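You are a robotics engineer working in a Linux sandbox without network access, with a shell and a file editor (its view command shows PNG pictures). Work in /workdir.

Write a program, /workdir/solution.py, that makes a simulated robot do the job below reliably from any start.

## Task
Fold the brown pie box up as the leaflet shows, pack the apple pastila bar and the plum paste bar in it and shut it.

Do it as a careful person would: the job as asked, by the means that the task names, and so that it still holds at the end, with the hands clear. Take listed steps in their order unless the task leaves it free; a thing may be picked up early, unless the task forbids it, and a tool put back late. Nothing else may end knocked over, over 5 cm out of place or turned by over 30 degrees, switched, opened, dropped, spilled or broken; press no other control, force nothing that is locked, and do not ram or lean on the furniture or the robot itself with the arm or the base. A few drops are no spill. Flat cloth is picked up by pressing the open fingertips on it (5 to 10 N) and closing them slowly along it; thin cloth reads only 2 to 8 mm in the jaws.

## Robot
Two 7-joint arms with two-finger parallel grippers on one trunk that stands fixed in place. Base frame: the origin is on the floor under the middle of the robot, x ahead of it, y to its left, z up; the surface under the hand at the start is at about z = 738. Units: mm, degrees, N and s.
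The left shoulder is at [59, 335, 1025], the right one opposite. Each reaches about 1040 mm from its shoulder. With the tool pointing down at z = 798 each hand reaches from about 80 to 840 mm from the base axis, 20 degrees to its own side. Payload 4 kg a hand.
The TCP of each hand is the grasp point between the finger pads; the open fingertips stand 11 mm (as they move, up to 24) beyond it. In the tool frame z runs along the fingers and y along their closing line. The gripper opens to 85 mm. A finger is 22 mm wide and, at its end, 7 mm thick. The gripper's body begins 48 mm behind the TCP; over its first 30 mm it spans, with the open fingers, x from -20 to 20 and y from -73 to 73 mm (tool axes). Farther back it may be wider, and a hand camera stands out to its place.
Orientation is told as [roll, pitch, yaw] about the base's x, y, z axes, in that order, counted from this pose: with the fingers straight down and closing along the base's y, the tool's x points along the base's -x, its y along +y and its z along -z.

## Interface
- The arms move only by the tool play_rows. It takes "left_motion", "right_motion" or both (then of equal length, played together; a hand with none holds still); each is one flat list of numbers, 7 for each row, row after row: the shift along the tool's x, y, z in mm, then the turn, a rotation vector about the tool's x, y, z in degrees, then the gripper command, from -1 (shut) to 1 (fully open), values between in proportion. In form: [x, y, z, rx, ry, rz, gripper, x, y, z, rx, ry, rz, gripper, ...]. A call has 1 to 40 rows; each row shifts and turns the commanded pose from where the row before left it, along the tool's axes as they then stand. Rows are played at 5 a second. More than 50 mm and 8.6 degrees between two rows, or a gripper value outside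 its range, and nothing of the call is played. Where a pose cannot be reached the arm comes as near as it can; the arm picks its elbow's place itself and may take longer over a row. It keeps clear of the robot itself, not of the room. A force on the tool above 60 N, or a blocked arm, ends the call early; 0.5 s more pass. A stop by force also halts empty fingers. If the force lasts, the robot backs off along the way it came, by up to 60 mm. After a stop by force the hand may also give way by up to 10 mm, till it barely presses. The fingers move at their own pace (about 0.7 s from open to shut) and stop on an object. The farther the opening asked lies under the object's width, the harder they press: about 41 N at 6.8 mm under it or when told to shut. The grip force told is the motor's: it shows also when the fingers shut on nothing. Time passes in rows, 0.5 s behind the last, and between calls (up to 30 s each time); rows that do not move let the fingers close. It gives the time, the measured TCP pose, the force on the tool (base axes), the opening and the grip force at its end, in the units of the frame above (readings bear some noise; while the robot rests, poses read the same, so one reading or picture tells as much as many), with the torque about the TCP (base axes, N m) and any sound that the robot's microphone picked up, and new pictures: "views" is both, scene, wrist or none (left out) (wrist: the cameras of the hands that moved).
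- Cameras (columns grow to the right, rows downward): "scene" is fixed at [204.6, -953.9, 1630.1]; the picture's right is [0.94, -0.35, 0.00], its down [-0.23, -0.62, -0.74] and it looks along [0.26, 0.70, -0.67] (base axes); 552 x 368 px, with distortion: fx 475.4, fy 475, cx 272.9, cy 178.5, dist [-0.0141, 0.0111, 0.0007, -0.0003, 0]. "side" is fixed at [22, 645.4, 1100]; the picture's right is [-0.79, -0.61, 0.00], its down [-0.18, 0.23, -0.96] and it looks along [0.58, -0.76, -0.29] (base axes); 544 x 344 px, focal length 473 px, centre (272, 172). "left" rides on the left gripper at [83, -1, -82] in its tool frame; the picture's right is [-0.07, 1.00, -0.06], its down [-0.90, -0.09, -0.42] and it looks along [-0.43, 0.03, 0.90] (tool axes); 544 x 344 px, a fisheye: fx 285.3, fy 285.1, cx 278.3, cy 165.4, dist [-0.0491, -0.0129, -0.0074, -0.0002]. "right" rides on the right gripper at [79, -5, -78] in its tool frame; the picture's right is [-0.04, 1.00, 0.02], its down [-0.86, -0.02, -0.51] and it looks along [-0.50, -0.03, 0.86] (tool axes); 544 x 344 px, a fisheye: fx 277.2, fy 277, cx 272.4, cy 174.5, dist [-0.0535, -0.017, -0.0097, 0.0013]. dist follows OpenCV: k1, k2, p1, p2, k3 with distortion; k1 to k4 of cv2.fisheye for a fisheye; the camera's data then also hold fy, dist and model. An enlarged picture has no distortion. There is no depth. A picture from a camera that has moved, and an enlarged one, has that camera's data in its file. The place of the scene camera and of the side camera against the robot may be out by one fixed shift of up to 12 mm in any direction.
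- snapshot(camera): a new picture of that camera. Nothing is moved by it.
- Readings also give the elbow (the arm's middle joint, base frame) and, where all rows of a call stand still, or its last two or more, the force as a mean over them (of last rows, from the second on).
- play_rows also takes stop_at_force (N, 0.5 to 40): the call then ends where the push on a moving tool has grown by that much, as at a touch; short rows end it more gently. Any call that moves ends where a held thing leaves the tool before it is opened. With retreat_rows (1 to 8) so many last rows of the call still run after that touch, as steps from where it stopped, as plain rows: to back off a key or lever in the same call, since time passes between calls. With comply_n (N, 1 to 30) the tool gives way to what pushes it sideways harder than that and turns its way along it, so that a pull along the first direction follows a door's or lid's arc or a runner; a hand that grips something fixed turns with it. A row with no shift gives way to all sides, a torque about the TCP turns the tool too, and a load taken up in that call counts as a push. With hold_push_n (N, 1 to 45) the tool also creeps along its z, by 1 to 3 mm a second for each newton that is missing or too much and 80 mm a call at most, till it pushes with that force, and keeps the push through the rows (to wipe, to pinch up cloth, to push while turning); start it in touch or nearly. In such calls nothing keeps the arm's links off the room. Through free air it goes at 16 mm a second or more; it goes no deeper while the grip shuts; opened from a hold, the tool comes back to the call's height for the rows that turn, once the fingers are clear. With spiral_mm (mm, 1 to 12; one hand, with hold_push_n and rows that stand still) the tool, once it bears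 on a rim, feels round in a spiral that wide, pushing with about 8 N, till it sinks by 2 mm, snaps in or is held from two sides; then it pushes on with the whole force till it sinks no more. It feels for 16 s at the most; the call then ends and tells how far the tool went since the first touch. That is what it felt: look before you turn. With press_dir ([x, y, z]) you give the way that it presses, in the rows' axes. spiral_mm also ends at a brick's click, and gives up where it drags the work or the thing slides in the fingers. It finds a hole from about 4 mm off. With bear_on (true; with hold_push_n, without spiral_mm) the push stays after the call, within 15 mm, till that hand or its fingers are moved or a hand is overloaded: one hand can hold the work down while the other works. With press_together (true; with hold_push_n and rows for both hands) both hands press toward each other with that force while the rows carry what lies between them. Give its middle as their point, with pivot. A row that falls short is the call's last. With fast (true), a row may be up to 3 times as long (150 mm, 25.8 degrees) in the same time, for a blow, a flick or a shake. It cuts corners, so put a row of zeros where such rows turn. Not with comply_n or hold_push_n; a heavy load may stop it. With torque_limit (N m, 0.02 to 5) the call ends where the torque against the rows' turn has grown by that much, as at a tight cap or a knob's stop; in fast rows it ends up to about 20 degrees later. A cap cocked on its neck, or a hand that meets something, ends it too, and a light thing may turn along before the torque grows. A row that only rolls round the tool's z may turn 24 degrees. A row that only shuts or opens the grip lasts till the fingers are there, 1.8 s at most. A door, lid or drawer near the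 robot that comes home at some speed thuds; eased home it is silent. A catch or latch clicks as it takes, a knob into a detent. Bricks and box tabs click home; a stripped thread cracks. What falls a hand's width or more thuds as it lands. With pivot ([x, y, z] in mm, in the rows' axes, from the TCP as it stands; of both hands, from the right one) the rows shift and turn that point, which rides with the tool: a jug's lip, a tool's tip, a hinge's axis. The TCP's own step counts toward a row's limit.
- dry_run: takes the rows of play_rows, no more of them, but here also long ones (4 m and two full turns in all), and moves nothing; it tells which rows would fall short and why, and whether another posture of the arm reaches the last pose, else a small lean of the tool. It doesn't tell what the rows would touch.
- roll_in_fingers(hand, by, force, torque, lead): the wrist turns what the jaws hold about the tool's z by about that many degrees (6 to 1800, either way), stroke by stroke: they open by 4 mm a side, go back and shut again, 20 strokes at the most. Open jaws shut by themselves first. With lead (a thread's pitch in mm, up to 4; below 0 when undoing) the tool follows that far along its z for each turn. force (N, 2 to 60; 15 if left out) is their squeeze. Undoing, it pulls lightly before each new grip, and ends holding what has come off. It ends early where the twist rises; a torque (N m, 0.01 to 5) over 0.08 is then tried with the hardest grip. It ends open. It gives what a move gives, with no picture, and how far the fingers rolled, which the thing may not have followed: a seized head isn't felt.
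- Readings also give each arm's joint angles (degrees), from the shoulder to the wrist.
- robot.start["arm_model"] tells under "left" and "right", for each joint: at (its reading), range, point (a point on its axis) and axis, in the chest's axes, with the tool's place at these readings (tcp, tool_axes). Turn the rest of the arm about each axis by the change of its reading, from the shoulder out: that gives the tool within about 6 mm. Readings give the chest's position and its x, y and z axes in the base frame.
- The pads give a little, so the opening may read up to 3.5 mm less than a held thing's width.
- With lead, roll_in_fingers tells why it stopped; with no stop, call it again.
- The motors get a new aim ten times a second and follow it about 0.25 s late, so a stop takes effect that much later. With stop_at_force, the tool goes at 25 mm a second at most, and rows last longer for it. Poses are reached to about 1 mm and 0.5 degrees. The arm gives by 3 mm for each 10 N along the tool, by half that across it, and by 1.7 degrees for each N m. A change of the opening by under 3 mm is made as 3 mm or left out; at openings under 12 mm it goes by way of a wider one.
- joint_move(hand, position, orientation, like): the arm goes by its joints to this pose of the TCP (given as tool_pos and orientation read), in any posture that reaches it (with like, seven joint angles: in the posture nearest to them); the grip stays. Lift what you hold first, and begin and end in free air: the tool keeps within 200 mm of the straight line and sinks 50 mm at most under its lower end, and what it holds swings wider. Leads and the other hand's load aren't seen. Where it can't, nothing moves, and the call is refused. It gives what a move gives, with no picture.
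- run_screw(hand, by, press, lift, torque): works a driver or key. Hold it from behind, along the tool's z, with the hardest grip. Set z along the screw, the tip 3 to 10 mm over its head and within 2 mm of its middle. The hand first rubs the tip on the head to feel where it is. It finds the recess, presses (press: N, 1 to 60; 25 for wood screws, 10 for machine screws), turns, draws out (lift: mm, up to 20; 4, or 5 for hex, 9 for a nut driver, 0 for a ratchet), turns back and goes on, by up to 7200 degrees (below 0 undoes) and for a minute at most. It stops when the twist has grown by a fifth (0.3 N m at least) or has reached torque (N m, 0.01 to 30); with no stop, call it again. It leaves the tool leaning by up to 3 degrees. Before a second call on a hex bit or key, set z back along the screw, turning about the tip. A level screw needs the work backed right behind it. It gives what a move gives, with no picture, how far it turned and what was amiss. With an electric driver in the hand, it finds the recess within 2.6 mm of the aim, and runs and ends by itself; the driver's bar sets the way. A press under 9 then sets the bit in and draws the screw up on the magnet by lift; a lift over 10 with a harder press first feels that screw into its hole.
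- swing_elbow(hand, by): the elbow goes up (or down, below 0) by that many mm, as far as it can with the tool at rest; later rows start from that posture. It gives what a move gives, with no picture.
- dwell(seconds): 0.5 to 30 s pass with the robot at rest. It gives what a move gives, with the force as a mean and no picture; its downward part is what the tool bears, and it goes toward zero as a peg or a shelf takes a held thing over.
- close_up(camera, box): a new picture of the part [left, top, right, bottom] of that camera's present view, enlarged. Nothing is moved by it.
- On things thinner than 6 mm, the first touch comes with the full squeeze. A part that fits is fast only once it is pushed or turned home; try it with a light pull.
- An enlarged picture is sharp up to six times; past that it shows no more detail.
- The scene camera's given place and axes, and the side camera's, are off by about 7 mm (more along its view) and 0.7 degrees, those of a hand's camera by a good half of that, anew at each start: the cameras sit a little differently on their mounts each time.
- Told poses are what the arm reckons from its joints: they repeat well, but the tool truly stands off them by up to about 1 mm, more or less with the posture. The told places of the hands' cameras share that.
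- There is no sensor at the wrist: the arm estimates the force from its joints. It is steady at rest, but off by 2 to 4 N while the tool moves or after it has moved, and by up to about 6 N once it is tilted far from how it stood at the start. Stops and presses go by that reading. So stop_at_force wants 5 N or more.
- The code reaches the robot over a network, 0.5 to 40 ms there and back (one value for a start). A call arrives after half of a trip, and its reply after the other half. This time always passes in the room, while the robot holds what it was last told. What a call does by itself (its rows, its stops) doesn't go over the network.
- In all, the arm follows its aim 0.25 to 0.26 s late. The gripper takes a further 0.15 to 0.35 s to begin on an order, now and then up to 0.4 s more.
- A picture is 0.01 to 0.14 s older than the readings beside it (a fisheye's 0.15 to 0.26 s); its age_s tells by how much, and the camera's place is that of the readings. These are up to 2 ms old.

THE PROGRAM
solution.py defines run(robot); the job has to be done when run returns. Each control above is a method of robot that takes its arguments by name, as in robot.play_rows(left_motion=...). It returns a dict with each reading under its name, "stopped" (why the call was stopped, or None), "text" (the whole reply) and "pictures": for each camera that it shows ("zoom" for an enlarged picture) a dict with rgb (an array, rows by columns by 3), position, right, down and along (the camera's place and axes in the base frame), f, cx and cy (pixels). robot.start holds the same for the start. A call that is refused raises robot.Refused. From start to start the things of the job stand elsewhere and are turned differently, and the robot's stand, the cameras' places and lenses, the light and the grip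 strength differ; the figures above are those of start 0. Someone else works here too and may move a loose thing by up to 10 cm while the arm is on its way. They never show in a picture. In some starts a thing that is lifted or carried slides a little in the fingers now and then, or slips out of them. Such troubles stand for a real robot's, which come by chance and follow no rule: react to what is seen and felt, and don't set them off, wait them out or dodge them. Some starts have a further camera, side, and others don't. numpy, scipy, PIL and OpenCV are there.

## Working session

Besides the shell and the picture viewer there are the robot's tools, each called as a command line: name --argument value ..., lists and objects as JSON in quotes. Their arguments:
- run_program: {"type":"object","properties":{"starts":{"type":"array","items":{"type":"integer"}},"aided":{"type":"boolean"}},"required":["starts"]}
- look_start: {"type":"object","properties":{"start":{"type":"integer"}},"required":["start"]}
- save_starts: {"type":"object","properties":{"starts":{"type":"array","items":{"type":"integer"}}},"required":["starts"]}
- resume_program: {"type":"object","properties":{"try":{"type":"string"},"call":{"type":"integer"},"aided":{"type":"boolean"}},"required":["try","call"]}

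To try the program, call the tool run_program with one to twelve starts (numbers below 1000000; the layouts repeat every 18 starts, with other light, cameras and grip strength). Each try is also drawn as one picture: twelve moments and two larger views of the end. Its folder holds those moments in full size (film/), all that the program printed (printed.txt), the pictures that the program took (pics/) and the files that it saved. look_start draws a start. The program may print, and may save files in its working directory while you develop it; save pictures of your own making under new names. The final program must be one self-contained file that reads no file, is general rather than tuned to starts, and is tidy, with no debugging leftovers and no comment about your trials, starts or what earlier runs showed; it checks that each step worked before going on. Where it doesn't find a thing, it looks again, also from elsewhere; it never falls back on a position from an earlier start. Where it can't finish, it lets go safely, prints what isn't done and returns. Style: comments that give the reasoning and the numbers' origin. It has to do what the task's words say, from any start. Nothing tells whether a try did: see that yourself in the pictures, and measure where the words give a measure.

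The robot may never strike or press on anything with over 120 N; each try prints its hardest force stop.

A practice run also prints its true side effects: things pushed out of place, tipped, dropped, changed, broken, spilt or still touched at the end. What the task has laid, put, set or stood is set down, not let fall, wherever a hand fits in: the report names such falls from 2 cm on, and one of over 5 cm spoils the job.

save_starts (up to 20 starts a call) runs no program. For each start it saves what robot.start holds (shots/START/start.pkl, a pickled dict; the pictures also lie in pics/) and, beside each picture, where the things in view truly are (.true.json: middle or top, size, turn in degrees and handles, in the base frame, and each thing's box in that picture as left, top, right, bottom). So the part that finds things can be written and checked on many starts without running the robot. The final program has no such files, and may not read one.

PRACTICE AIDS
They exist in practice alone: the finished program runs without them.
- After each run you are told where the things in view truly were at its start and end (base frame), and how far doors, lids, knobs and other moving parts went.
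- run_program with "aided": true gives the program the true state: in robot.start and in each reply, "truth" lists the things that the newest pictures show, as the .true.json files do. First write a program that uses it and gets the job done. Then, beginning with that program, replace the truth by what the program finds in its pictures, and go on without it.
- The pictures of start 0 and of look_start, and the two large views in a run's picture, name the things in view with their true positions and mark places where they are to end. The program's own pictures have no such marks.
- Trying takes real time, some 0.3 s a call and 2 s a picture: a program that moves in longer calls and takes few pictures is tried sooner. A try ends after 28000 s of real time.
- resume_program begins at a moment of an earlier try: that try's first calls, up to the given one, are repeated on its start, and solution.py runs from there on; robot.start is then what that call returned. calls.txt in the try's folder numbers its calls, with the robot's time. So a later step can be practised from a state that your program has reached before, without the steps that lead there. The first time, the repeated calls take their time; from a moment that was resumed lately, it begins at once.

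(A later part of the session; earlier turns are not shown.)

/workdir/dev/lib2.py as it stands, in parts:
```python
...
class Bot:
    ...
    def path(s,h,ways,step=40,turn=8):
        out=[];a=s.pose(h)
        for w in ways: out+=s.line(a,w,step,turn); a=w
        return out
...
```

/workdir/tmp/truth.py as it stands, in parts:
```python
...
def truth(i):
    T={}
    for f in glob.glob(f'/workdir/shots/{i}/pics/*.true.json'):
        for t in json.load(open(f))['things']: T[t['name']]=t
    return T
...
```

```bash
cd /workdir; ls; ls dev; cat dev/lib2.py
```

```text
dev
pics
runs
shots
solution.py
start0
tmp
cam.py
kin.py
lib0.py
lib1.py
lib2.py
mk.py
sA.py
sB.py
s_front1.py
s_roll1.py
import numpy as np, cv2, pickle, json, time
from scipy.spatial.transform import Rotation as Rot
R0=np.diag([-1.,1.,-1.])
def rpy(o): return Rot.from_euler('xyz',o,degrees=True).as_matrix()@R0
def torpy(R): return Rot.from_matrix(R@R0).as_euler('xyz',degrees=True)
def rot(ax,deg): return Rot.from_rotvec(np.radians(deg)*np.array(ax,float)).as_matrix()
RX=lambda d:rot([1,0,0],d); RY=lambda d:rot([0,1,0],d); RZ=lambda d:rot([0,0,1],d)
V=lambda *a:np.array(a,float)
sind=lambda d:np.sin(np.radians(d)); cosd=lambda d:np.cos(np.radians(d))
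def lean(yaw,lx=0,ly=0):
    """tool turned by yaw, body leaning toward +X by lx and toward +Y by ly"""
    return rot([-ly,lx,0],1)@RZ(yaw)@R0
SH={'right side':'ns','left side':'fs','right front ear':'nfe','left front ear':'ffe','right back ear':'nbe','left back ear':'fbe','front wall':'fw','wall top':'wt','inner wall':'iw','back wall':'bw','lid':'lid','right lid wing':'nw','left lid wing':'fwg','lid flap':'flap'}
class Bot:
    def __init__(s,robot):
        s.r=robot; s.last=robot.start; s.T={}; s.n=0; s.shown={}; s.cams=dict(robot.start.get('pictures',{}))
        s.open={h:min(85,s.last[h+'_gripper_width']) for h in('left','right')}
        for h in s.open:
            if s.open[h]<2: s.open[h]=0
        s.O=np.zeros(3); s.B=np.eye(3); s.note(s.last)
        s.cmd={h:s.meas_base(h) for h in('left','right')}; s.log={}
        if STATE: s.__dict__.update(pickle.loads(STATE)); s.note(s.last)
    def save(s):
        s.log[s.n]=pickle.dumps({k:v for k,v in s.__dict__.items() if k not in('r','last','log','cams')}|{'cams':{c:{k:(v if k!='rgb' else np.zeros(v.shape[:2]+(0,))) for k,v in p.items()} for c,p in s.cams.items()}})
        pickle.dump(s.log,open('state.pkl','wb'))
        with open('readings.txt','a') as f: print(json.dumps({k:v for k,v in s.last.items() if k not in('text','pictures','truth')}|{'n':s.n,'cmd':{h:[c[0].tolist(),c[1].tolist()] for h,c in s.cmd.items()}}),file=f)
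    def ang(s,k): return s.T['brown pie box '+{v:k for k,v in SH.items()}[k]]['now']
    def note(s,r):
        s.fresh=[t['name'] for t in r.get('truth',[])]
        for t in r.get('truth',[]): s.T[t['name']]=t
    def frame(s):
        b=s.T['brown pie box']; s.O=V(*b['centre'][:2],b['foot_top_z'][0]); s.B=RZ(b['yaw']-180); s.W,s.L=b['size'][:2]
    def meas_base(s,h): return np.array(s.last[h+'_tool_pos'],float),rpy(s.last[h+'_orientation'])
    def meas(s,h): p,R=s.meas_base(h); return s.B.T@(p-s.O),s.B.T@R
    def pose(s,h): p,R=s.cmd[h]; return s.B.T@(p-s.O),s.B.T@R
    def force(s,h): return s.B.T@np.array(s.last[h+'_force'])
    def line(s,a,b,step=40,turn=8):
        (p0,Ra),(p,R)=a[:2],b[:2]
        rv=Rot.from_matrix(Ra.T@R).as_rotvec()
        n=int(max(1,np.ceil(np.linalg.norm(p-p0)/step),np.ceil(np.degrees(np.linalg.norm(rv))/turn)))
        return [(p0+(p-p0)*k/n,Ra@Rot.from_rotvec(rv*k/n).as_matrix())+tuple(b[2:]) for k in range(1,n+1)]
    def play(s,left=None,right=None,sync=False,**kw):
        paths={h:p for h,p in(('left',left),('right',right)) if p}
        n=max(map(len,paths.values()))
        for h in paths: paths[h]=list(paths[h])+[paths[h][-1]]*(n-len(paths[h]))
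        for i in range(0,n,40):
            args={}
            for h,path in paths.items():
                if sync: s.cmd[h]=s.meas_base(h)
                p0,Ra=s.cmd[h]; rows=[]
                for w in path[i:i+40]:
                    p,R=s.O+s.B@w[0],s.B@w[1]
                    if len(w)>2: s.open[h]=w[2]
                    rows+=[*(Ra.T@(p-p0)),*Rot.from_matrix(Ra.T@R).as_rotvec(degrees=True),s.open[h]/42.5-1]
                    p0,Ra=p,R
                s.cmd[h]=(p0,Ra); args[h+'_motion']=[float(x) for x in rows]
            s.last=s.r.play_rows(**args,**kw); s.n+=1; s.note(s.last)
            extra=[l for l in s.last['text'].split('\n') if not l.startswith(('clock','left_','right_','chest','right joints','left joints','stops so far')) and 'as much as was asked' not in l]
            if extra: print('   >>',s.n,extra)
            if 'out of reach' in s.last['text'] or 'short by' in s.last['text']: print(s.last['stopped']); raise RuntimeError('reach')
            if s.last['stopped']:
                for h in s.cmd: s.cmd[h]=s.meas_base(h)
            s.save()
            if s.last['stopped']: break
        return s.last
    def path(s,h,ways,step=40,turn=8):
        out=[];a=s.pose(h)
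        for w in ways: out+=s.line(a,w,step,turn); a=w
        return out
    def go(s,h,*ways,step=40,turn=8,**kw): return s.play(**{h:s.path(h,ways,step,turn)},**kw)
    def both(s,l,r,step=40,turn=8,**kw): return s.play(left=s.path('left',l,step,turn),right=s.path('right',r,step,turn),**kw)
    def rep(s,tag='',hands=('left','right')):
        o=f'{s.n} {tag}'
        f=lambda v:'['+' '.join(f'{x:.0f}' for x in v)+']'
        for h in hands:
            p,R=s.meas(h); pc,Rc=s.pose(h)
            o+=f" | {h[0]} e{f(p-pc)} F{f(s.force(h))} g{s.last[h+'_gripper_width']:.0f}"
        o+=' | '+' '.join(f"{v}={s.T['brown pie box '+k]['now']:.0f}" for k,v in SH.items() if 'brown pie box '+k in s.fresh and abs(s.T['brown pie box '+k]['now']-s.shown.get(k,0))>.9)
        s.shown.update({k:s.T['brown pie box '+k]['now'] for k in SH if 'brown pie box '+k in s.fresh and abs(s.T['brown pie box '+k]['now']-s.shown.get(k,0))>.9})
        if 'brown pie box' in s.fresh:
            b=s.T['brown pie box']; o+=f" box{np.round(s.B.T@(V(*b['centre'])-s.O)).astype(int).tolist()} y{b['yaw']:.0f} t{b['tilt']}"
        print(o)
    def zoom(s,cam,pt,size=200):
        c=s.cams[cam]; d=s.O+s.B@V(*pt)-c['position']; z=d@c['along']
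        u,v=c['cx']+c['f']*(d@c['right'])/z,c['cy']+c['f']*(d@c['down'])/z; r=c['f']*size/2/z
        Hh,Ww=c['rgb'].shape[:2]
        r_=s.r.close_up(camera=cam,box=[int(max(0,u-r)),int(max(0,v-r)),int(min(Ww,u+r)),int(min(Hh,v+r))]); s.n+=1; s.note(r_); s.save(); return r_
    def snap(s,cam):
        r=s.r.snapshot(camera=cam); s.n+=1; s.note(r); s.cams[cam]=r['pictures'][cam]; s.save(); return r
def reach(w): return float(np.sqrt(57.5**2-(w/2-5.5)**2)-33)
def tip(pt,R,w,off=(0,0,0)):
    """TCP pose that puts the tool point (off + fingertip plane) at pt"""
    return (V(*pt)-R@(V(*off)+V(0,0,reach(w))),R,w)

def touch(b,h,d,f=6):
    p,R=b.pose(h); b.go(h,(p+V(*d),R),step=2,stop_at_force=f)
    if not b.last['stopped']: print('NO TOUCH')
def press(b,h,F=30):
    f0=b.force(h); c=.7 if h=='left' else .33
    p,R=b.pose(h); b.play(**{h:[(p+V(0,0,-F*c*.35),R)]+[(p+V(0,0,-F*c*.7),R)]*3})
    for k in range(2):
        e=b.force(h)-f0-V(0,0,F); p,R=b.pose(h); b.play(**{h:[(p+e*V(.3,.3,c),R)]*3})
def unload(b,h,up=0):
    p,R=b.meas(h); R=b.pose(h)[1]; b.go(h,(p,R),(p+V(0,0,4),R),(p+V(0,0,4+up),R),step=20)
def tipof(b,h,off=(0,0,0),meas=False):
    p,R=b.meas(h) if meas else b.pose(h); return p+R@(V(*off)+V(0,0,reach(b.open[h])))
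def call(b,name,**kw):
    b.last=getattr(b.r,name)(**kw); b.n+=1; b.note(b.last); return b.last
def posture(b,h,way):
    p,R=b.O+b.B@way[0],b.B@way[1]; s=1 if h=='left' else -1
    az=np.degrees(np.arctan2(p[1]-s*335,p[0]-59)); o=torpy(R)
    like=[-s*az,45,0,70,0,60,-s*((o[2]-az)%360-180)]
    call(b,'joint_move',hand=h,position=[float(x) for x in p],orientation=[float(x) for x in o],like=[float(x) for x in like])
    b.cmd[h]=(p,R); b.save(); print(h,b.last[h+'_joint angles'],np.round(b.meas(h)[0]-way[0],1))
def servo(b,h,d,F,f0,k=2.,n=2):
    d=V(*d)
    for i in range(n):
        e=F+(b.force(h)-f0)@d
        if abs(e)<1.5: break
        p,R=b.pose(h); b.play(**{h:[(p+d*e/k,R)]*3})
def sync(b,h):
    b.cmd[h]=b.meas_base(h); b.save()
def hold(b,h,pt,R,F=40,top=60):
    b.go(h,tip((*pt,top),R,0),tip((*pt,14),R,0),tip((*pt,9),R,0)); p,R=b.pose(h)
    b.play(**{h:[(p,R)]*16},hold_push_n=F,press_dir=list(R.T@V(0,0,-1)),bear_on=True,comply_n=2); b.rep('hold',[h]); b.frame()
def unhold(b,h,up=60):
    p,R=b.pose(h)
    b.play(**{h:[(p,R)]*14},hold_push_n=1,press_dir=list(R.T@V(0,0,-1)),comply_n=2); b.rep('unhold',[h])
    b.go(h,(p+V(0,0,6),R),(p+V(0,0,up),R),(p+V(0,0,up),R)); sync(b,h); b.rep('free',[h]); b.frame()
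```

```bash
cd /workdir; cat dev/sA.py; cat dev/mk.py; cat dev/cam.py; cat dev/kin.py
```

```text
def side(b,s,H,Y=-22):
    W=b.W; R=lean(90); off=(0,7*s,0)
    def at(x,z,R=R): return tip((s*(W/2+x),Y,z),R,0,off)
    def arc(a,r=H-12): return at(r*cosd(a)+1.5*sind(a),1.5+r*sind(a)-1.5*cosd(a))
    b.go('right',at(H+8,100),at(H+8,8),at(H+8,8))
    b.go('right',at(H+8,-2),at(H+8,-2),step=3); z0=tipof(b,'right',off,True)[2]
    b.go('right',at(H-8,z0-1.5),at(H-8,z0-1.5),step=3)
    r=s*tipof(b,'right',off,True)[0]-W/2; c=r-(H-8)
    b.go('right',*[at(r*cosd(a)-c,z0+r*sind(a)) for a in np.arange(0,37,3)],hold_push_n=11,press_dir=list(R.T@V(-s,0,0))); b.rep('up',['right'])
    b.go('right',at(H+10,z0+20),at(H+10,z0+20),step=6); sync(b,'right'); b.go('right',at(H+6,2),step=6); b.rep('off',[])
    if b.ang('ns' if s<0 else 'fs')<3: raise RuntimeError('no lift')
    b.go('right',at(H-6,2),*[at(H*cosd(a)-5,H*sind(a)-7) for a in np.arange(10,62,5)],step=5); b.rep('up',['right'])
    b.go('right',at(H+9,20),at(H+9,3),at(H-2,3),at(H-18,20),at(H-36,H-24),at(6,H-16),*[arc(a) for a in (100,110,120,130,140,150,160,168,176)],step=6); b.rep('over',['right'])
    b.go('right',*[arc(a) for a in (160,140,120,100,80)],at(25,100),step=10); b.rep('off',[])
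def ear(b,s,e,H,a1=150,wall=82):
    up=V(s*cosd(wall),0,sind(wall)); hinge=V(s*b.W/2,e*(b.L/2-3.5),1.5); r=40; d=s*e; a0=-20
    def at(a,h,w,out=0):
        Q=rot(up,d*a); return tip(hinge+up*h+Q@V(s*out,e*r,0),Q@lean(180-d*90,s*(90-wall),0),w)
    b.go('right',at(a0,H+30,56,5)); b.go('right',at(a0,H-28,56,5),step=15)
    b.play(right=[at(a0,H-28,w) for w in (40,24,12,0,0,0)]+[at(a,H-28,0) for a in np.linspace(a0,a1,23)]); b.rep('ear',['right'])
    b.play(right=[at(a,H-28,0) for a in np.linspace(a1,85,9)]+[at(85,H-28,28)]*3)
    b.go('right',at(85,H+30,28),step=15); b.rep('off',[]); b.frame()
def front(b,H):
    W,L=b.W,b.L
    R=lean(180,-12,0); off=(0,7,0); D=2*H+5; P=H+3.5
    def at(y,z,R=R,w=0,off=off): return tip((0,L/2+y,z),R,w,off)
    b.go('left',at(D+10,30),at(D+10,10),at(D+10,10)); b.go('left',at(D+10,-2),at(D+10,-2),step=3); z0=tipof(b,'left',off,True)[2]
    b.go('left',at(D-11,z0-2.5),at(D-11,z0-2.5),step=3)
    r=tipof(b,'left',off,True)[1]-L/2-P; c=r+P-(D-11)
    b.go('left',*[at(P+r*cosd(a)-c,z0+r*sind(a)) for a in np.arange(0,46,3)],hold_push_n=10,press_dir=list(R.T@V(0,-1,0))); b.rep('up',['left'])
    b.go('left',at(D+10,z0+25),at(D+14,z0+20),at(D+14,z0+20),step=6); sync(b,'left'); b.rep('off',[])
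    R2=lean(180,-12,10); r=H+2
    def pad(y,z,R=R,w=70): return tip((0,L/2+y,z),R,w,(0,-w/2,0))
    def mid(y,z,w): return tip((0,L/2+y,z),R,w)
    b.go('left',pad(D+8,30,R2),pad(D+8,30,R2),pad(D+8,30,R2),pad(D+8,z0+1.5,R2),step=10)
    a0=8
    b.go('left',*[pad(P+(r-5)*cosd(a),z0+1.5+(r-3)*(sind(a)-sind(a0)),R2) for a in range(a0,60,5)],pad(P+14,42),pad(P+4,42),step=5); b.rep('up',['left'])
    b.play(left=[pad(P+4,42,R,w) for w in (70,60,50,40,30,20,12,3)]+[mid(P+2.5,42,0)]*4)
    b.go('left',*[mid(H*cosd(a)+6-10*a/90,42+H*sind(a)+9*a/90,0) for a in range(5,91,5)]); b.rep('raise',['left'])
    b.play(left=[mid(-4,109,0),mid(0,109,16),mid(8,107,24),mid(20,103,30),mid(35,100,36),mid(50,98,40),mid(53,115,40),mid(55,135,40)]); b.rep('open',['left'])
def roll(b,H):
    W,L=b.W,b.L
    def at(y,z,w): return tip((0,L/2+y,z),lean(180,-12,0),w)
    def inner(y,z,w,l): return tip((0,L/2+y,z),lean(180,-12,l),w,(0,w/2,0))
    u=lambda a:V(cosd(a),sind(a))
    def link(f,g,l,w=None,r=38):
        p=V(0,1.5)+H*u(f)+7*u(f+.32*g)+r*u(f+g)+1.5*u(f+g-90)
        if w is None: w=((p-V(0,1.5))@u(f+90)+2.5)/cosd(l-90+f)
        return inner(*p,w,l)
    b.go('left',inner(90,135,70,10),inner(85,80,70,10),step=15)
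    for f,g,l,w in [(45,35,10,70),(70,50,15,70),(78,80,25,70),(80,105,25,70),(82,120,22,None),(85,135,14,None),(88,150,6,None),(90,168,0,None)]:
        b.go('left',link(f,g,l,w),step=4); b.rep(f'roll{f},{g}',['left'])
        if b.last['stopped'] or np.linalg.norm(b.force('left'))>25: b.zoom('scene',(0,60,40),240); return
    for w in (13,9):
        b.play(left=[at(-3.5,24,w)]*4); b.rep(f'pinch{w}',['left']); print(b.last['left_grip_force'])
    b.zoom('scene',(0,60,40),240)
    b.play(left=[at(-3.5,24,40)]*4); b.rep('open',['left'])
def run(robot):
    b=Bot(robot); b.frame(); W,L,H=b.W,b.L,58
    RL=lean(180,0,30)
    hold(b,'left',(0,50),RL)
    side(b,-1,H); b.frame()
    b.go('right',tip((0,-60,110),lean(90),0))
    side(b,1,H); b.frame()
    b.go('right',tip((40,-130,110),lean(90),0),tip((40,-130,110),lean(180),0))
    ear(b,1,-1,H); ear(b,-1,-1,H)
    unhold(b,'left',75); hold(b,'left',(20,L/2+100),RL)
    ear(b,-1,1,H); b.go('right',tip((0,40,100),lean(180),30)); ear(b,1,1,H)
    hold(b,'right',(0,-30),lean(90,0,-15),top=100)
    unhold(b,'left',30)
    front(b,H); b.frame(); roll(b,H)
import sys,pickle,glob
st=None
if len(sys.argv)>2:
    d=glob.glob(f'/workdir/runs/{sys.argv[2]}*')[0]; log=pickle.load(open(d+'/state.pkl','rb'))
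    n=int(sys.argv[3]) if len(sys.argv)>3 else max(log); st=log[n]; print(d,n)
open('/workdir/solution.py','w').write(f'STATE={st!r}\n'+open('/workdir/dev/lib2.py').read()+open(sys.argv[1]).read())
import numpy as np, cv2, json
def load(path):
    c=json.load(open(path[:-4]+'.json')); c={k:(np.array(v,float) if isinstance(v,list) else v) for k,v in c.items()}
    c['rgb']=cv2.imread(path)[...,::-1].copy(); return c
def project(c,P):
    d=np.asarray(P,float)-c['position']; x,y,z=d@c['right'],d@c['down'],d@c['along']; k=c.get('dist')
    if c.get('model')=='fisheye':
        r=np.hypot(x,y)+1e-9; t=np.arctan2(r,z); q=t*t
        s=t*(1+q*(k[0]+q*(k[1]+q*(k[2]+q*k[3]))))/r; s=np.where(t<1.25,s,1e3); x,y=x*s,y*s
    else:
        z=np.maximum(z,1e-3); x,y=x/z,y/z
        if k is not None:
            q=np.minimum(x*x+y*y,2); s=1+q*(k[0]+q*(k[1]+q*k[4]))
            x,y=x*s+2*k[2]*x*y+k[3]*(q+2*x*x),y*s+k[2]*(q+2*y*y)+2*k[3]*x*y
    return np.stack([c['cx']+c['f']*x,c['cy']+c.get('fy',c['f'])*y],-1)
def rectify(c,O,yaw,xs,ys,z=3):
    X,Y=np.meshgrid(xs,ys,indexing='ij'); a=np.radians(yaw)
    P=np.stack([O[0]+X*np.cos(a)-Y*np.sin(a),O[1]+X*np.sin(a)+Y*np.cos(a),np.full(X.shape,O[2]+z)],-1)
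    uv=project(c,P).astype(np.float32)
    return cv2.remap(c['rgb'],uv[...,0],uv[...,1],cv2.INTER_CUBIC)
import numpy as np, pickle
from scipy.spatial.transform import Rotation as Rot
class Arm:
    def __init__(s,start,h):
        m=start['arm_model'][h]; s.at=np.array(m['at']); s.range=np.array(m['range'])
        C=np.array(start['chest axes']).T; c=np.array(start['chest position'])
        s.pt=np.array(m['point'])@C.T+c; s.ax=np.array(m['axis'])@C.T; s.tcp=C@np.array(m['tcp'])+c; s.R=C@np.array(m['tool_axes']).T
    def fk(s,q):
        Q=np.eye(3); t=np.zeros(3); P=[];A=[]
        Rs=Rot.from_rotvec(s.ax*np.radians(np.asarray(q)-s.at)[:,None]).as_matrix()
        for p,a,R in zip(s.pt,s.ax,Rs):
            P.append(Q@p+t); A.append(Q@a); t=t+Q@(p-R@p); Q=Q@R
        P,A=np.array(P),np.array(A); p=Q@s.tcp+t
        return p,Q@s.R,np.vstack([np.cross(A,p-P).T,A.T]),P
```

```bash
cd /workdir; ls runs | tail -12; ls runs/028*; cat runs/028*/printed.txt | tail -40; cat dev/sB.py; cat tmp/truth.py; cat tmp/mont.py; ls start0/pics
```

```text
017_start16
018_start16
019_start16
020_start16
021_start16
022_start16
023_start16
024_start16
025_start16
026_start16
027_start16
028_start16
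calls.txt
film
film.png
pics
printed.txt
readings.txt
solution.py
state.pkl
9 hold | l e[2 -1 -6] F[-2 4 41] g0 |  box[2, -1, 2] y166 t0
13 up | r e[-6 -1 -2] F[-10 1 1] g0 | ns=33 box[0, 0, 2] y167 t0
15 off | ns=11 box[0, 0, 2] y167 t0
16 up | r e[-3 -1 2] F[-9 -1 6] g0 | ns=67 box[1, -1, 2] y167 t0
18 over | r e[-1 -0 10] F[-8 -1 20] g0 | ns=161 nfe=-76 nbe=-76 box[1, -1, 2] y167 t0
19 off | ns=83 nfe=-36 nbe=-36 box[1, -1, 2] y167 t0
24 up | r e[4 -2 1] F[7 -0 -0] g0 | fs=36 box[0, 0, 2] y167 t0
26 off | fs=12 box[0, 0, 2] y167 t0
27 up | r e[3 0 1] F[4 3 -0] g0 | fs=69 box[0, 0, 2] y167 t0
29 over | r e[4 0 16] F[-1 -3 24] g0 | fs=152 ffe=-43 fbe=-42 box[-1, 0, 2] y167 t0
30 off | fs=81 ffe=-28 fbe=-28 box[-1, 0, 2] y167 t0
34 ear | r e[0 -0 -1] F[-1 -2 0] g3 | fbe=150 box[0, 0, 2] y167 t0
36 off | fbe=77 box[1, 0, 2] y167 t0
39 ear | r e[-1 0 -0] F[-2 1 -1] g3 | nbe=150 box[0, 0, 2] y167 t0
41 off | nbe=77 box[0, 0, 2] y167 t0
42 unhold | l e[-5 2 -4] F[0 1 1] g0 |  box[-7, 4, 2] y167 t0
43 free | l e[0 0 0] F[-1 1 0] g0 |  box[-7, 4, 2] y167 t0
45 hold | l e[1 1 -6] F[-1 2 38] g0 |  box[0, -1, 2] y167 t0
48 ear | r e[0 1 1] F[-2 3 1] g3 | nfe=150 fw=-2 box[0, 0, 3] y167 t0
50 off | nfe=76 fw=-0 box[0, 0, 2] y167 t0
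54 ear | r e[1 1 1] F[-2 6 2] g3 | fs=82 ffe=151 fw=-1 box[0, 0, 2] y167 t0
56 off | fs=82 ffe=77 fw=-0 box[0, 0, 2] y167 t0
58 hold | r e[2 0 -4] F[0 -1 39] g0 |  box[0, 0, 2] y167 t0
59 unhold | l e[-5 3 -3] F[-3 -1 -1] g0 |  box[0, 0, 2] y167 t0
60 free | l e[0 0 0] F[-1 1 0] g0 |  box[0, 0, 2] y167 t0
64 up | l e[2 6 2] F[-3 6 4] g0 | wt=24 iw=23 box[0, 0, 2] y167 t0
65 off | wt=7 iw=6 box[0, 0, 2] y167 t0
67 up | l e[1 1 1] F[-1 1 -0] g70 | fw=4 wt=58 iw=23 box[0, 0, 2] y167 t0
69 raise | l e[-0 2 0] F[-2 5 -12] g3 | ns=78 fs=77 nfe=88 ffe=88 fw=86 wt=5 iw=-4 bw=5 box[0, 0, 9] y167 t5
   >> 70 ['stopped in row 4 (right hand): the force on the tool passed its limit at 74 N (the readings are from after the stop); the commanded pose is now the measured one']
70 open | l e[0 0 0] F[-1 1 -1] g30 | nfe=81 ffe=81 fw=61 wt=32 iw=7 bw=0 box[-2, -4, 2] y168 t0
72 roll45,35 | l e[-1 1 -1] F[1 1 1] g70 | nfe=78 ffe=77 fw=52 wt=28 iw=5 box[0, 0, 2] y168 t0
73 roll70,50 | l e[-1 1 -2] F[-0 4 -0] g70 | ns=76 fs=75 nfe=85 ffe=85 fw=76 wt=34 iw=7 box[0, 0, 2] y168 t0
74 roll78,80 | l e[-0 1 0] F[1 1 2] g70 | nfe=99 ffe=100 fw=89 wt=46 iw=12 box[0, 0, 2] y168 t0
75 roll80,105 | l e[-0 -2 8] F[1 -1 11] g71 | ns=80 fs=79 nfe=110 ffe=111 fw=94 wt=52 iw=21 box[0, 0, 2] y168 t0
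76 roll82,120 | l e[-0 -0 14] F[-5 7 19] g44 | nfe=109 ffe=110 wt=39 iw=45 box[0, 0, 2] y168 t0
77 roll85,135 | l e[0 -7 23] F[-9 2 30] g39 | nfe=107 ffe=109 wt=30 iw=60 box[0, 0, 2] y168 t0
def run(robot):
    b=Bot(robot); b.frame(); W,L,H=b.W,b.L,58
    def at(y,z,w): return tip((0,L/2+y,z),lean(180,-12,0),w)
    def inner(y,z,w,l): return tip((0,L/2+y,z),lean(180,-12,l),w,(0,w/2,0))
    u=lambda a:V(cosd(a),sind(a))
    def link(f,g,l,w=None,r=40):
        p=V(0,1.5)+H*u(f)+7*u(f+.32*g)+r*u(f+g)+1.5*u(f+g-90)
        if w is None: w=((p-V(0,1.5))@u(f+90)+2.5)/cosd(l-90+f)
        return inner(*p,w,l)
    b.go('left',inner(90,135,70,10),inner(85,80,70,10),step=15)
    for f,g,l,w in [(45,35,10,70),(60,50,15,70),(65,80,25,70),(66,100,30,70),(68,115,30,70),(72,118,28,None),(78,122,22,None),(84,132,14,None),(88,150,6,None),(90,168,0,None)]:
        b.go('left',link(f,g,l,w),step=4); b.rep(f'roll{f},{g}',['left'])
        if b.last['stopped'] or np.linalg.norm(b.force('left'))>25: b.zoom('scene',(0,60,40),240); return
    for w in (13,9):
        b.play(left=[at(-3.5,24,w)]*4); b.rep(f'pinch{w}',['left']); print(b.last['left_grip_force'])
    b.zoom('scene',(0,60,40),240)
    b.play(left=[at(-3.5,24,40)]*4); b.rep('open',['left'])
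import json,glob,pickle
def truth(i):
    T={}
    for f in glob.glob(f'/workdir/shots/{i}/pics/*.true.json'):
        for t in json.load(open(f))['things']: T[t['name']]=t
    return T
if __name__=='__main__':
    names=set()
    for i in range(18):
        T=truth(i); names|=set(T)
        s=pickle.load(open(f'/workdir/shots/{i}/start.pkl','rb'))
        b=T['brown pie box']
        print(i,b['centre'],b['size'],b['yaw'],b['foot_top_z'],T['brown pie box inside']['size'],[ (T[n]['centre'],T[n]['size'],T[n]['yaw']) for n in ['apple pastila bar','plum paste bar'] if n in T], s['left_tool_pos'],s['right_tool_pos'],list(s['pictures']))
    print(names)
    for n,t in truth(6).items(): print(t)
import sys,cv2,numpy as np,os
def mont(files,out,cols=3,w=544,rot=False,label=True):
    ims=[]
    for f in files:
        im=cv2.imread(f)
        if rot: im=im[::-1,::-1].copy()
        im=cv2.resize(im,(w,int(im.shape[0]*w/im.shape[1])),interpolation=cv2.INTER_CUBIC if w>im.shape[1] else cv2.INTER_AREA)
        if label: cv2.putText(im,os.path.basename(f)[:-4],(3,14),0,0.45,(0,255,0),1)
        ims.append(im)
    h=max(i.shape[0] for i in ims)
    ims=[np.vstack([i,np.zeros((h-i.shape[0],w,3),np.uint8)]) for i in ims]
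    while len(ims)%cols: ims.append(np.zeros_like(ims[0]))
    cv2.imwrite(out,np.vstack([np.hstack(ims[r:r+cols]) for r in range(0,len(ims),cols)]))
if __name__=='__main__':
    a=sys.argv[1:]
    rot='-r' in a; a=[x for x in a if x!='-r']
    mont(a[2:],'/workdir/tmp/m.png',int(a[0]),int(a[1]),rot)
000_left.json
000_left.png
000_right.json
000_right.png
000_scene.json
000_scene.png
000_side.json
000_side.png
```

View /workdir/start0/pics/000_scene.png

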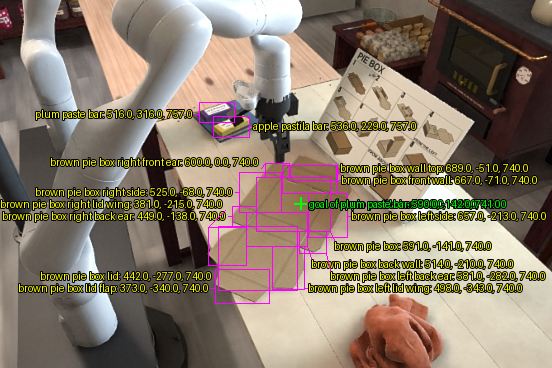

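```bash
cd /workdir; ls runs/028*/pics runs/027*/pics runs/025*/pics; python3 tmp/mont.py 2 700 runs/028*/pics/*zoom*.png runs/027*/pics/*zoom*.png runs/025*/pics/*zoom*.png; python3 -c "
import sys; sys.path.insert(0,'tmp')
from truth import truth
for n,t in truth(16).items(): print(t)
"
```

```text
runs/025_start16/pics:
125_zoom.json
125_zoom.png
136_zoom.json
136_zoom.png
139_zoom.json
139_zoom.png

runs/027_start16/pics:
140_zoom.json
140_zoom.png

runs/028_start16/pics:
106_zoom.json
106_zoom.png
{'name': 'brown pie box', 'centre': [550.0, -223.0, 742.0], 'size': [148.0, 167.0, 3.0], 'yaw': 166.0, 'tilt': 0, 'foot_top_z': [740.0, 743.0], 'box': [25, 64, 103, 177]}
{'name': 'apple pastila bar', 'centre': [498.0, 128.0, 761.0], 'size': [108.0, 44.0, 21.0], 'yaw': 167.0, 'tilt': 0, 'foot_top_z': [750.0, 771.0], 'box': [222, 35, 279, 127]}
{'name': 'brown pie box inside', 'top': [550.0, -225.0, 743.0], 'size': [121.0, 130.0], 'yaw': 166.0}
{'name': 'plum paste bar', 'centre': [519.0, 204.0, 761.0], 'size': [108.0, 44.0, 21.0], 'yaw': 170.0, 'tilt': 0, 'foot_top_z': [750.0, 771.0], 'box': [285, 51, 346, 144]}
{'name': 'sweets board', 'centre': [517.0, 166.0, 747.0], 'size': [183.0, 173.0, 13.0], 'yaw': 75.0, 'tilt': 0, 'foot_top_z': [740.0, 753.0], 'box': [198, 14, 379, 171]}
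{'name': 'brown pie box right side', 'centre': [450.0, -199.0, 742.0], 'moves': 'turns', 'axis': [0.23, 0.97, 0.0], 'pivot': [478.0, -206.0, 742.0], 'now': -0.0, 'shut_open': [90.0, 0.0], 'box': [26, 30, 105, 114]}
{'name': 'brown pie box right back ear', 'centre': [424.0, -306.0, 742.0], 'handles': [[424.0, -329.0, 742.0]], 'moves': 'turns', 'axis': [-0.97, 0.23, 0.0], 'pivot': [430.0, -277.0, 742.0], 'now': 0.0, 'shut_open': [90.0, 0.0], 'box': [18, 53, 46, 99]}
{'name': 'brown pie box back wall', 'centre': [524.0, -333.0, 742.0], 'moves': 'turns', 'axis': [-0.97, 0.23, 0.0], 'pivot': [531.0, -305.0, 742.0], 'now': -0.0, 'shut_open': [90.0, 0.0], 'box': [13, 75, 51, 162]}
{'name': 'brown pie box right front ear', 'centre': [476.0, -93.0, 742.0], 'handles': [[486.0, -73.0, 742.0]], 'moves': 'turns', 'axis': [0.97, -0.23, 0.0], 'pivot': [468.0, -121.0, 742.0], 'now': -0.0, 'shut_open': [90.0, 0.0], 'box': [83, 50, 126, 102]}
{'name': 'brown pie box left side', 'centre': [651.0, -248.0, 742.0], 'moves': 'turns', 'axis': [-0.23, -0.97, 0.0], 'pivot': [622.0, -241.0, 742.0], 'now': -0.0, 'shut_open': [90.0, 0.0], 'box': [39, 155, 93, 202]}
{'name': 'brown pie box front wall', 'centre': [577.0, -114.0, 742.0], 'moves': 'turns', 'axis': [0.97, -0.23, 0.0], 'pivot': [570.0, -142.0, 742.0], 'now': -0.0, 'shut_open': [90.0, 0.0], 'box': [83, 87, 124, 185]}
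{'name': 'brown pie box left back ear', 'centre': [625.0, -354.0, 742.0], 'handles': [[608.0, -373.0, 742.0]], 'moves': 'turns', 'axis': [-0.97, 0.23, 0.0], 'pivot': [633.0, -326.0, 742.0], 'now': 0.0, 'shut_open': [90.0, 0.0], 'box': [25, 153, 43, 182]}
{'name': 'brown pie box right lid wing', 'centre': [408.0, -420.0, 742.0], 'handles': [[387.0, -429.0, 742.0]], 'moves': 'turns', 'axis': [0.23, 0.97, 0.0], 'pivot': [431.0, -421.0, 742.0], 'now': 0.0, 'shut_open': [90.0, 0.0], 'box': [2, 52, 35, 107]}
{'name': 'brown pie box lid', 'centre': [499.0, -438.0, 742.0], 'moves': 'turns', 'axis': [-0.97, 0.23, 0.0], 'pivot': [517.0, -361.0, 742.0], 'now': 0.0, 'shut_open': [90.0, 0.0], 'box': [-5, 66, 41, 159]}
{'name': 'brown pie box wall top', 'centre': [584.0, -82.0, 742.0], 'moves': 'turns', 'axis': [0.97, -0.23, 0.0], 'pivot': [584.0, -86.0, 742.0], 'now': -0.0, 'shut_open': [90.0, 0.0], 'box': [113, 98, 125, 183]}
{'name': 'brown pie box inner wall', 'centre': [592.0, -51.0, 742.0], 'handles': [[597.0, -31.0, 742.0]], 'moves': 'turns', 'axis': [0.97, -0.23, 0.0], 'pivot': [585.0, -79.0, 742.0], 'now': 0.0, 'shut_open': [90.0, 0.0], 'box': [116, 95, 157, 189]}
```

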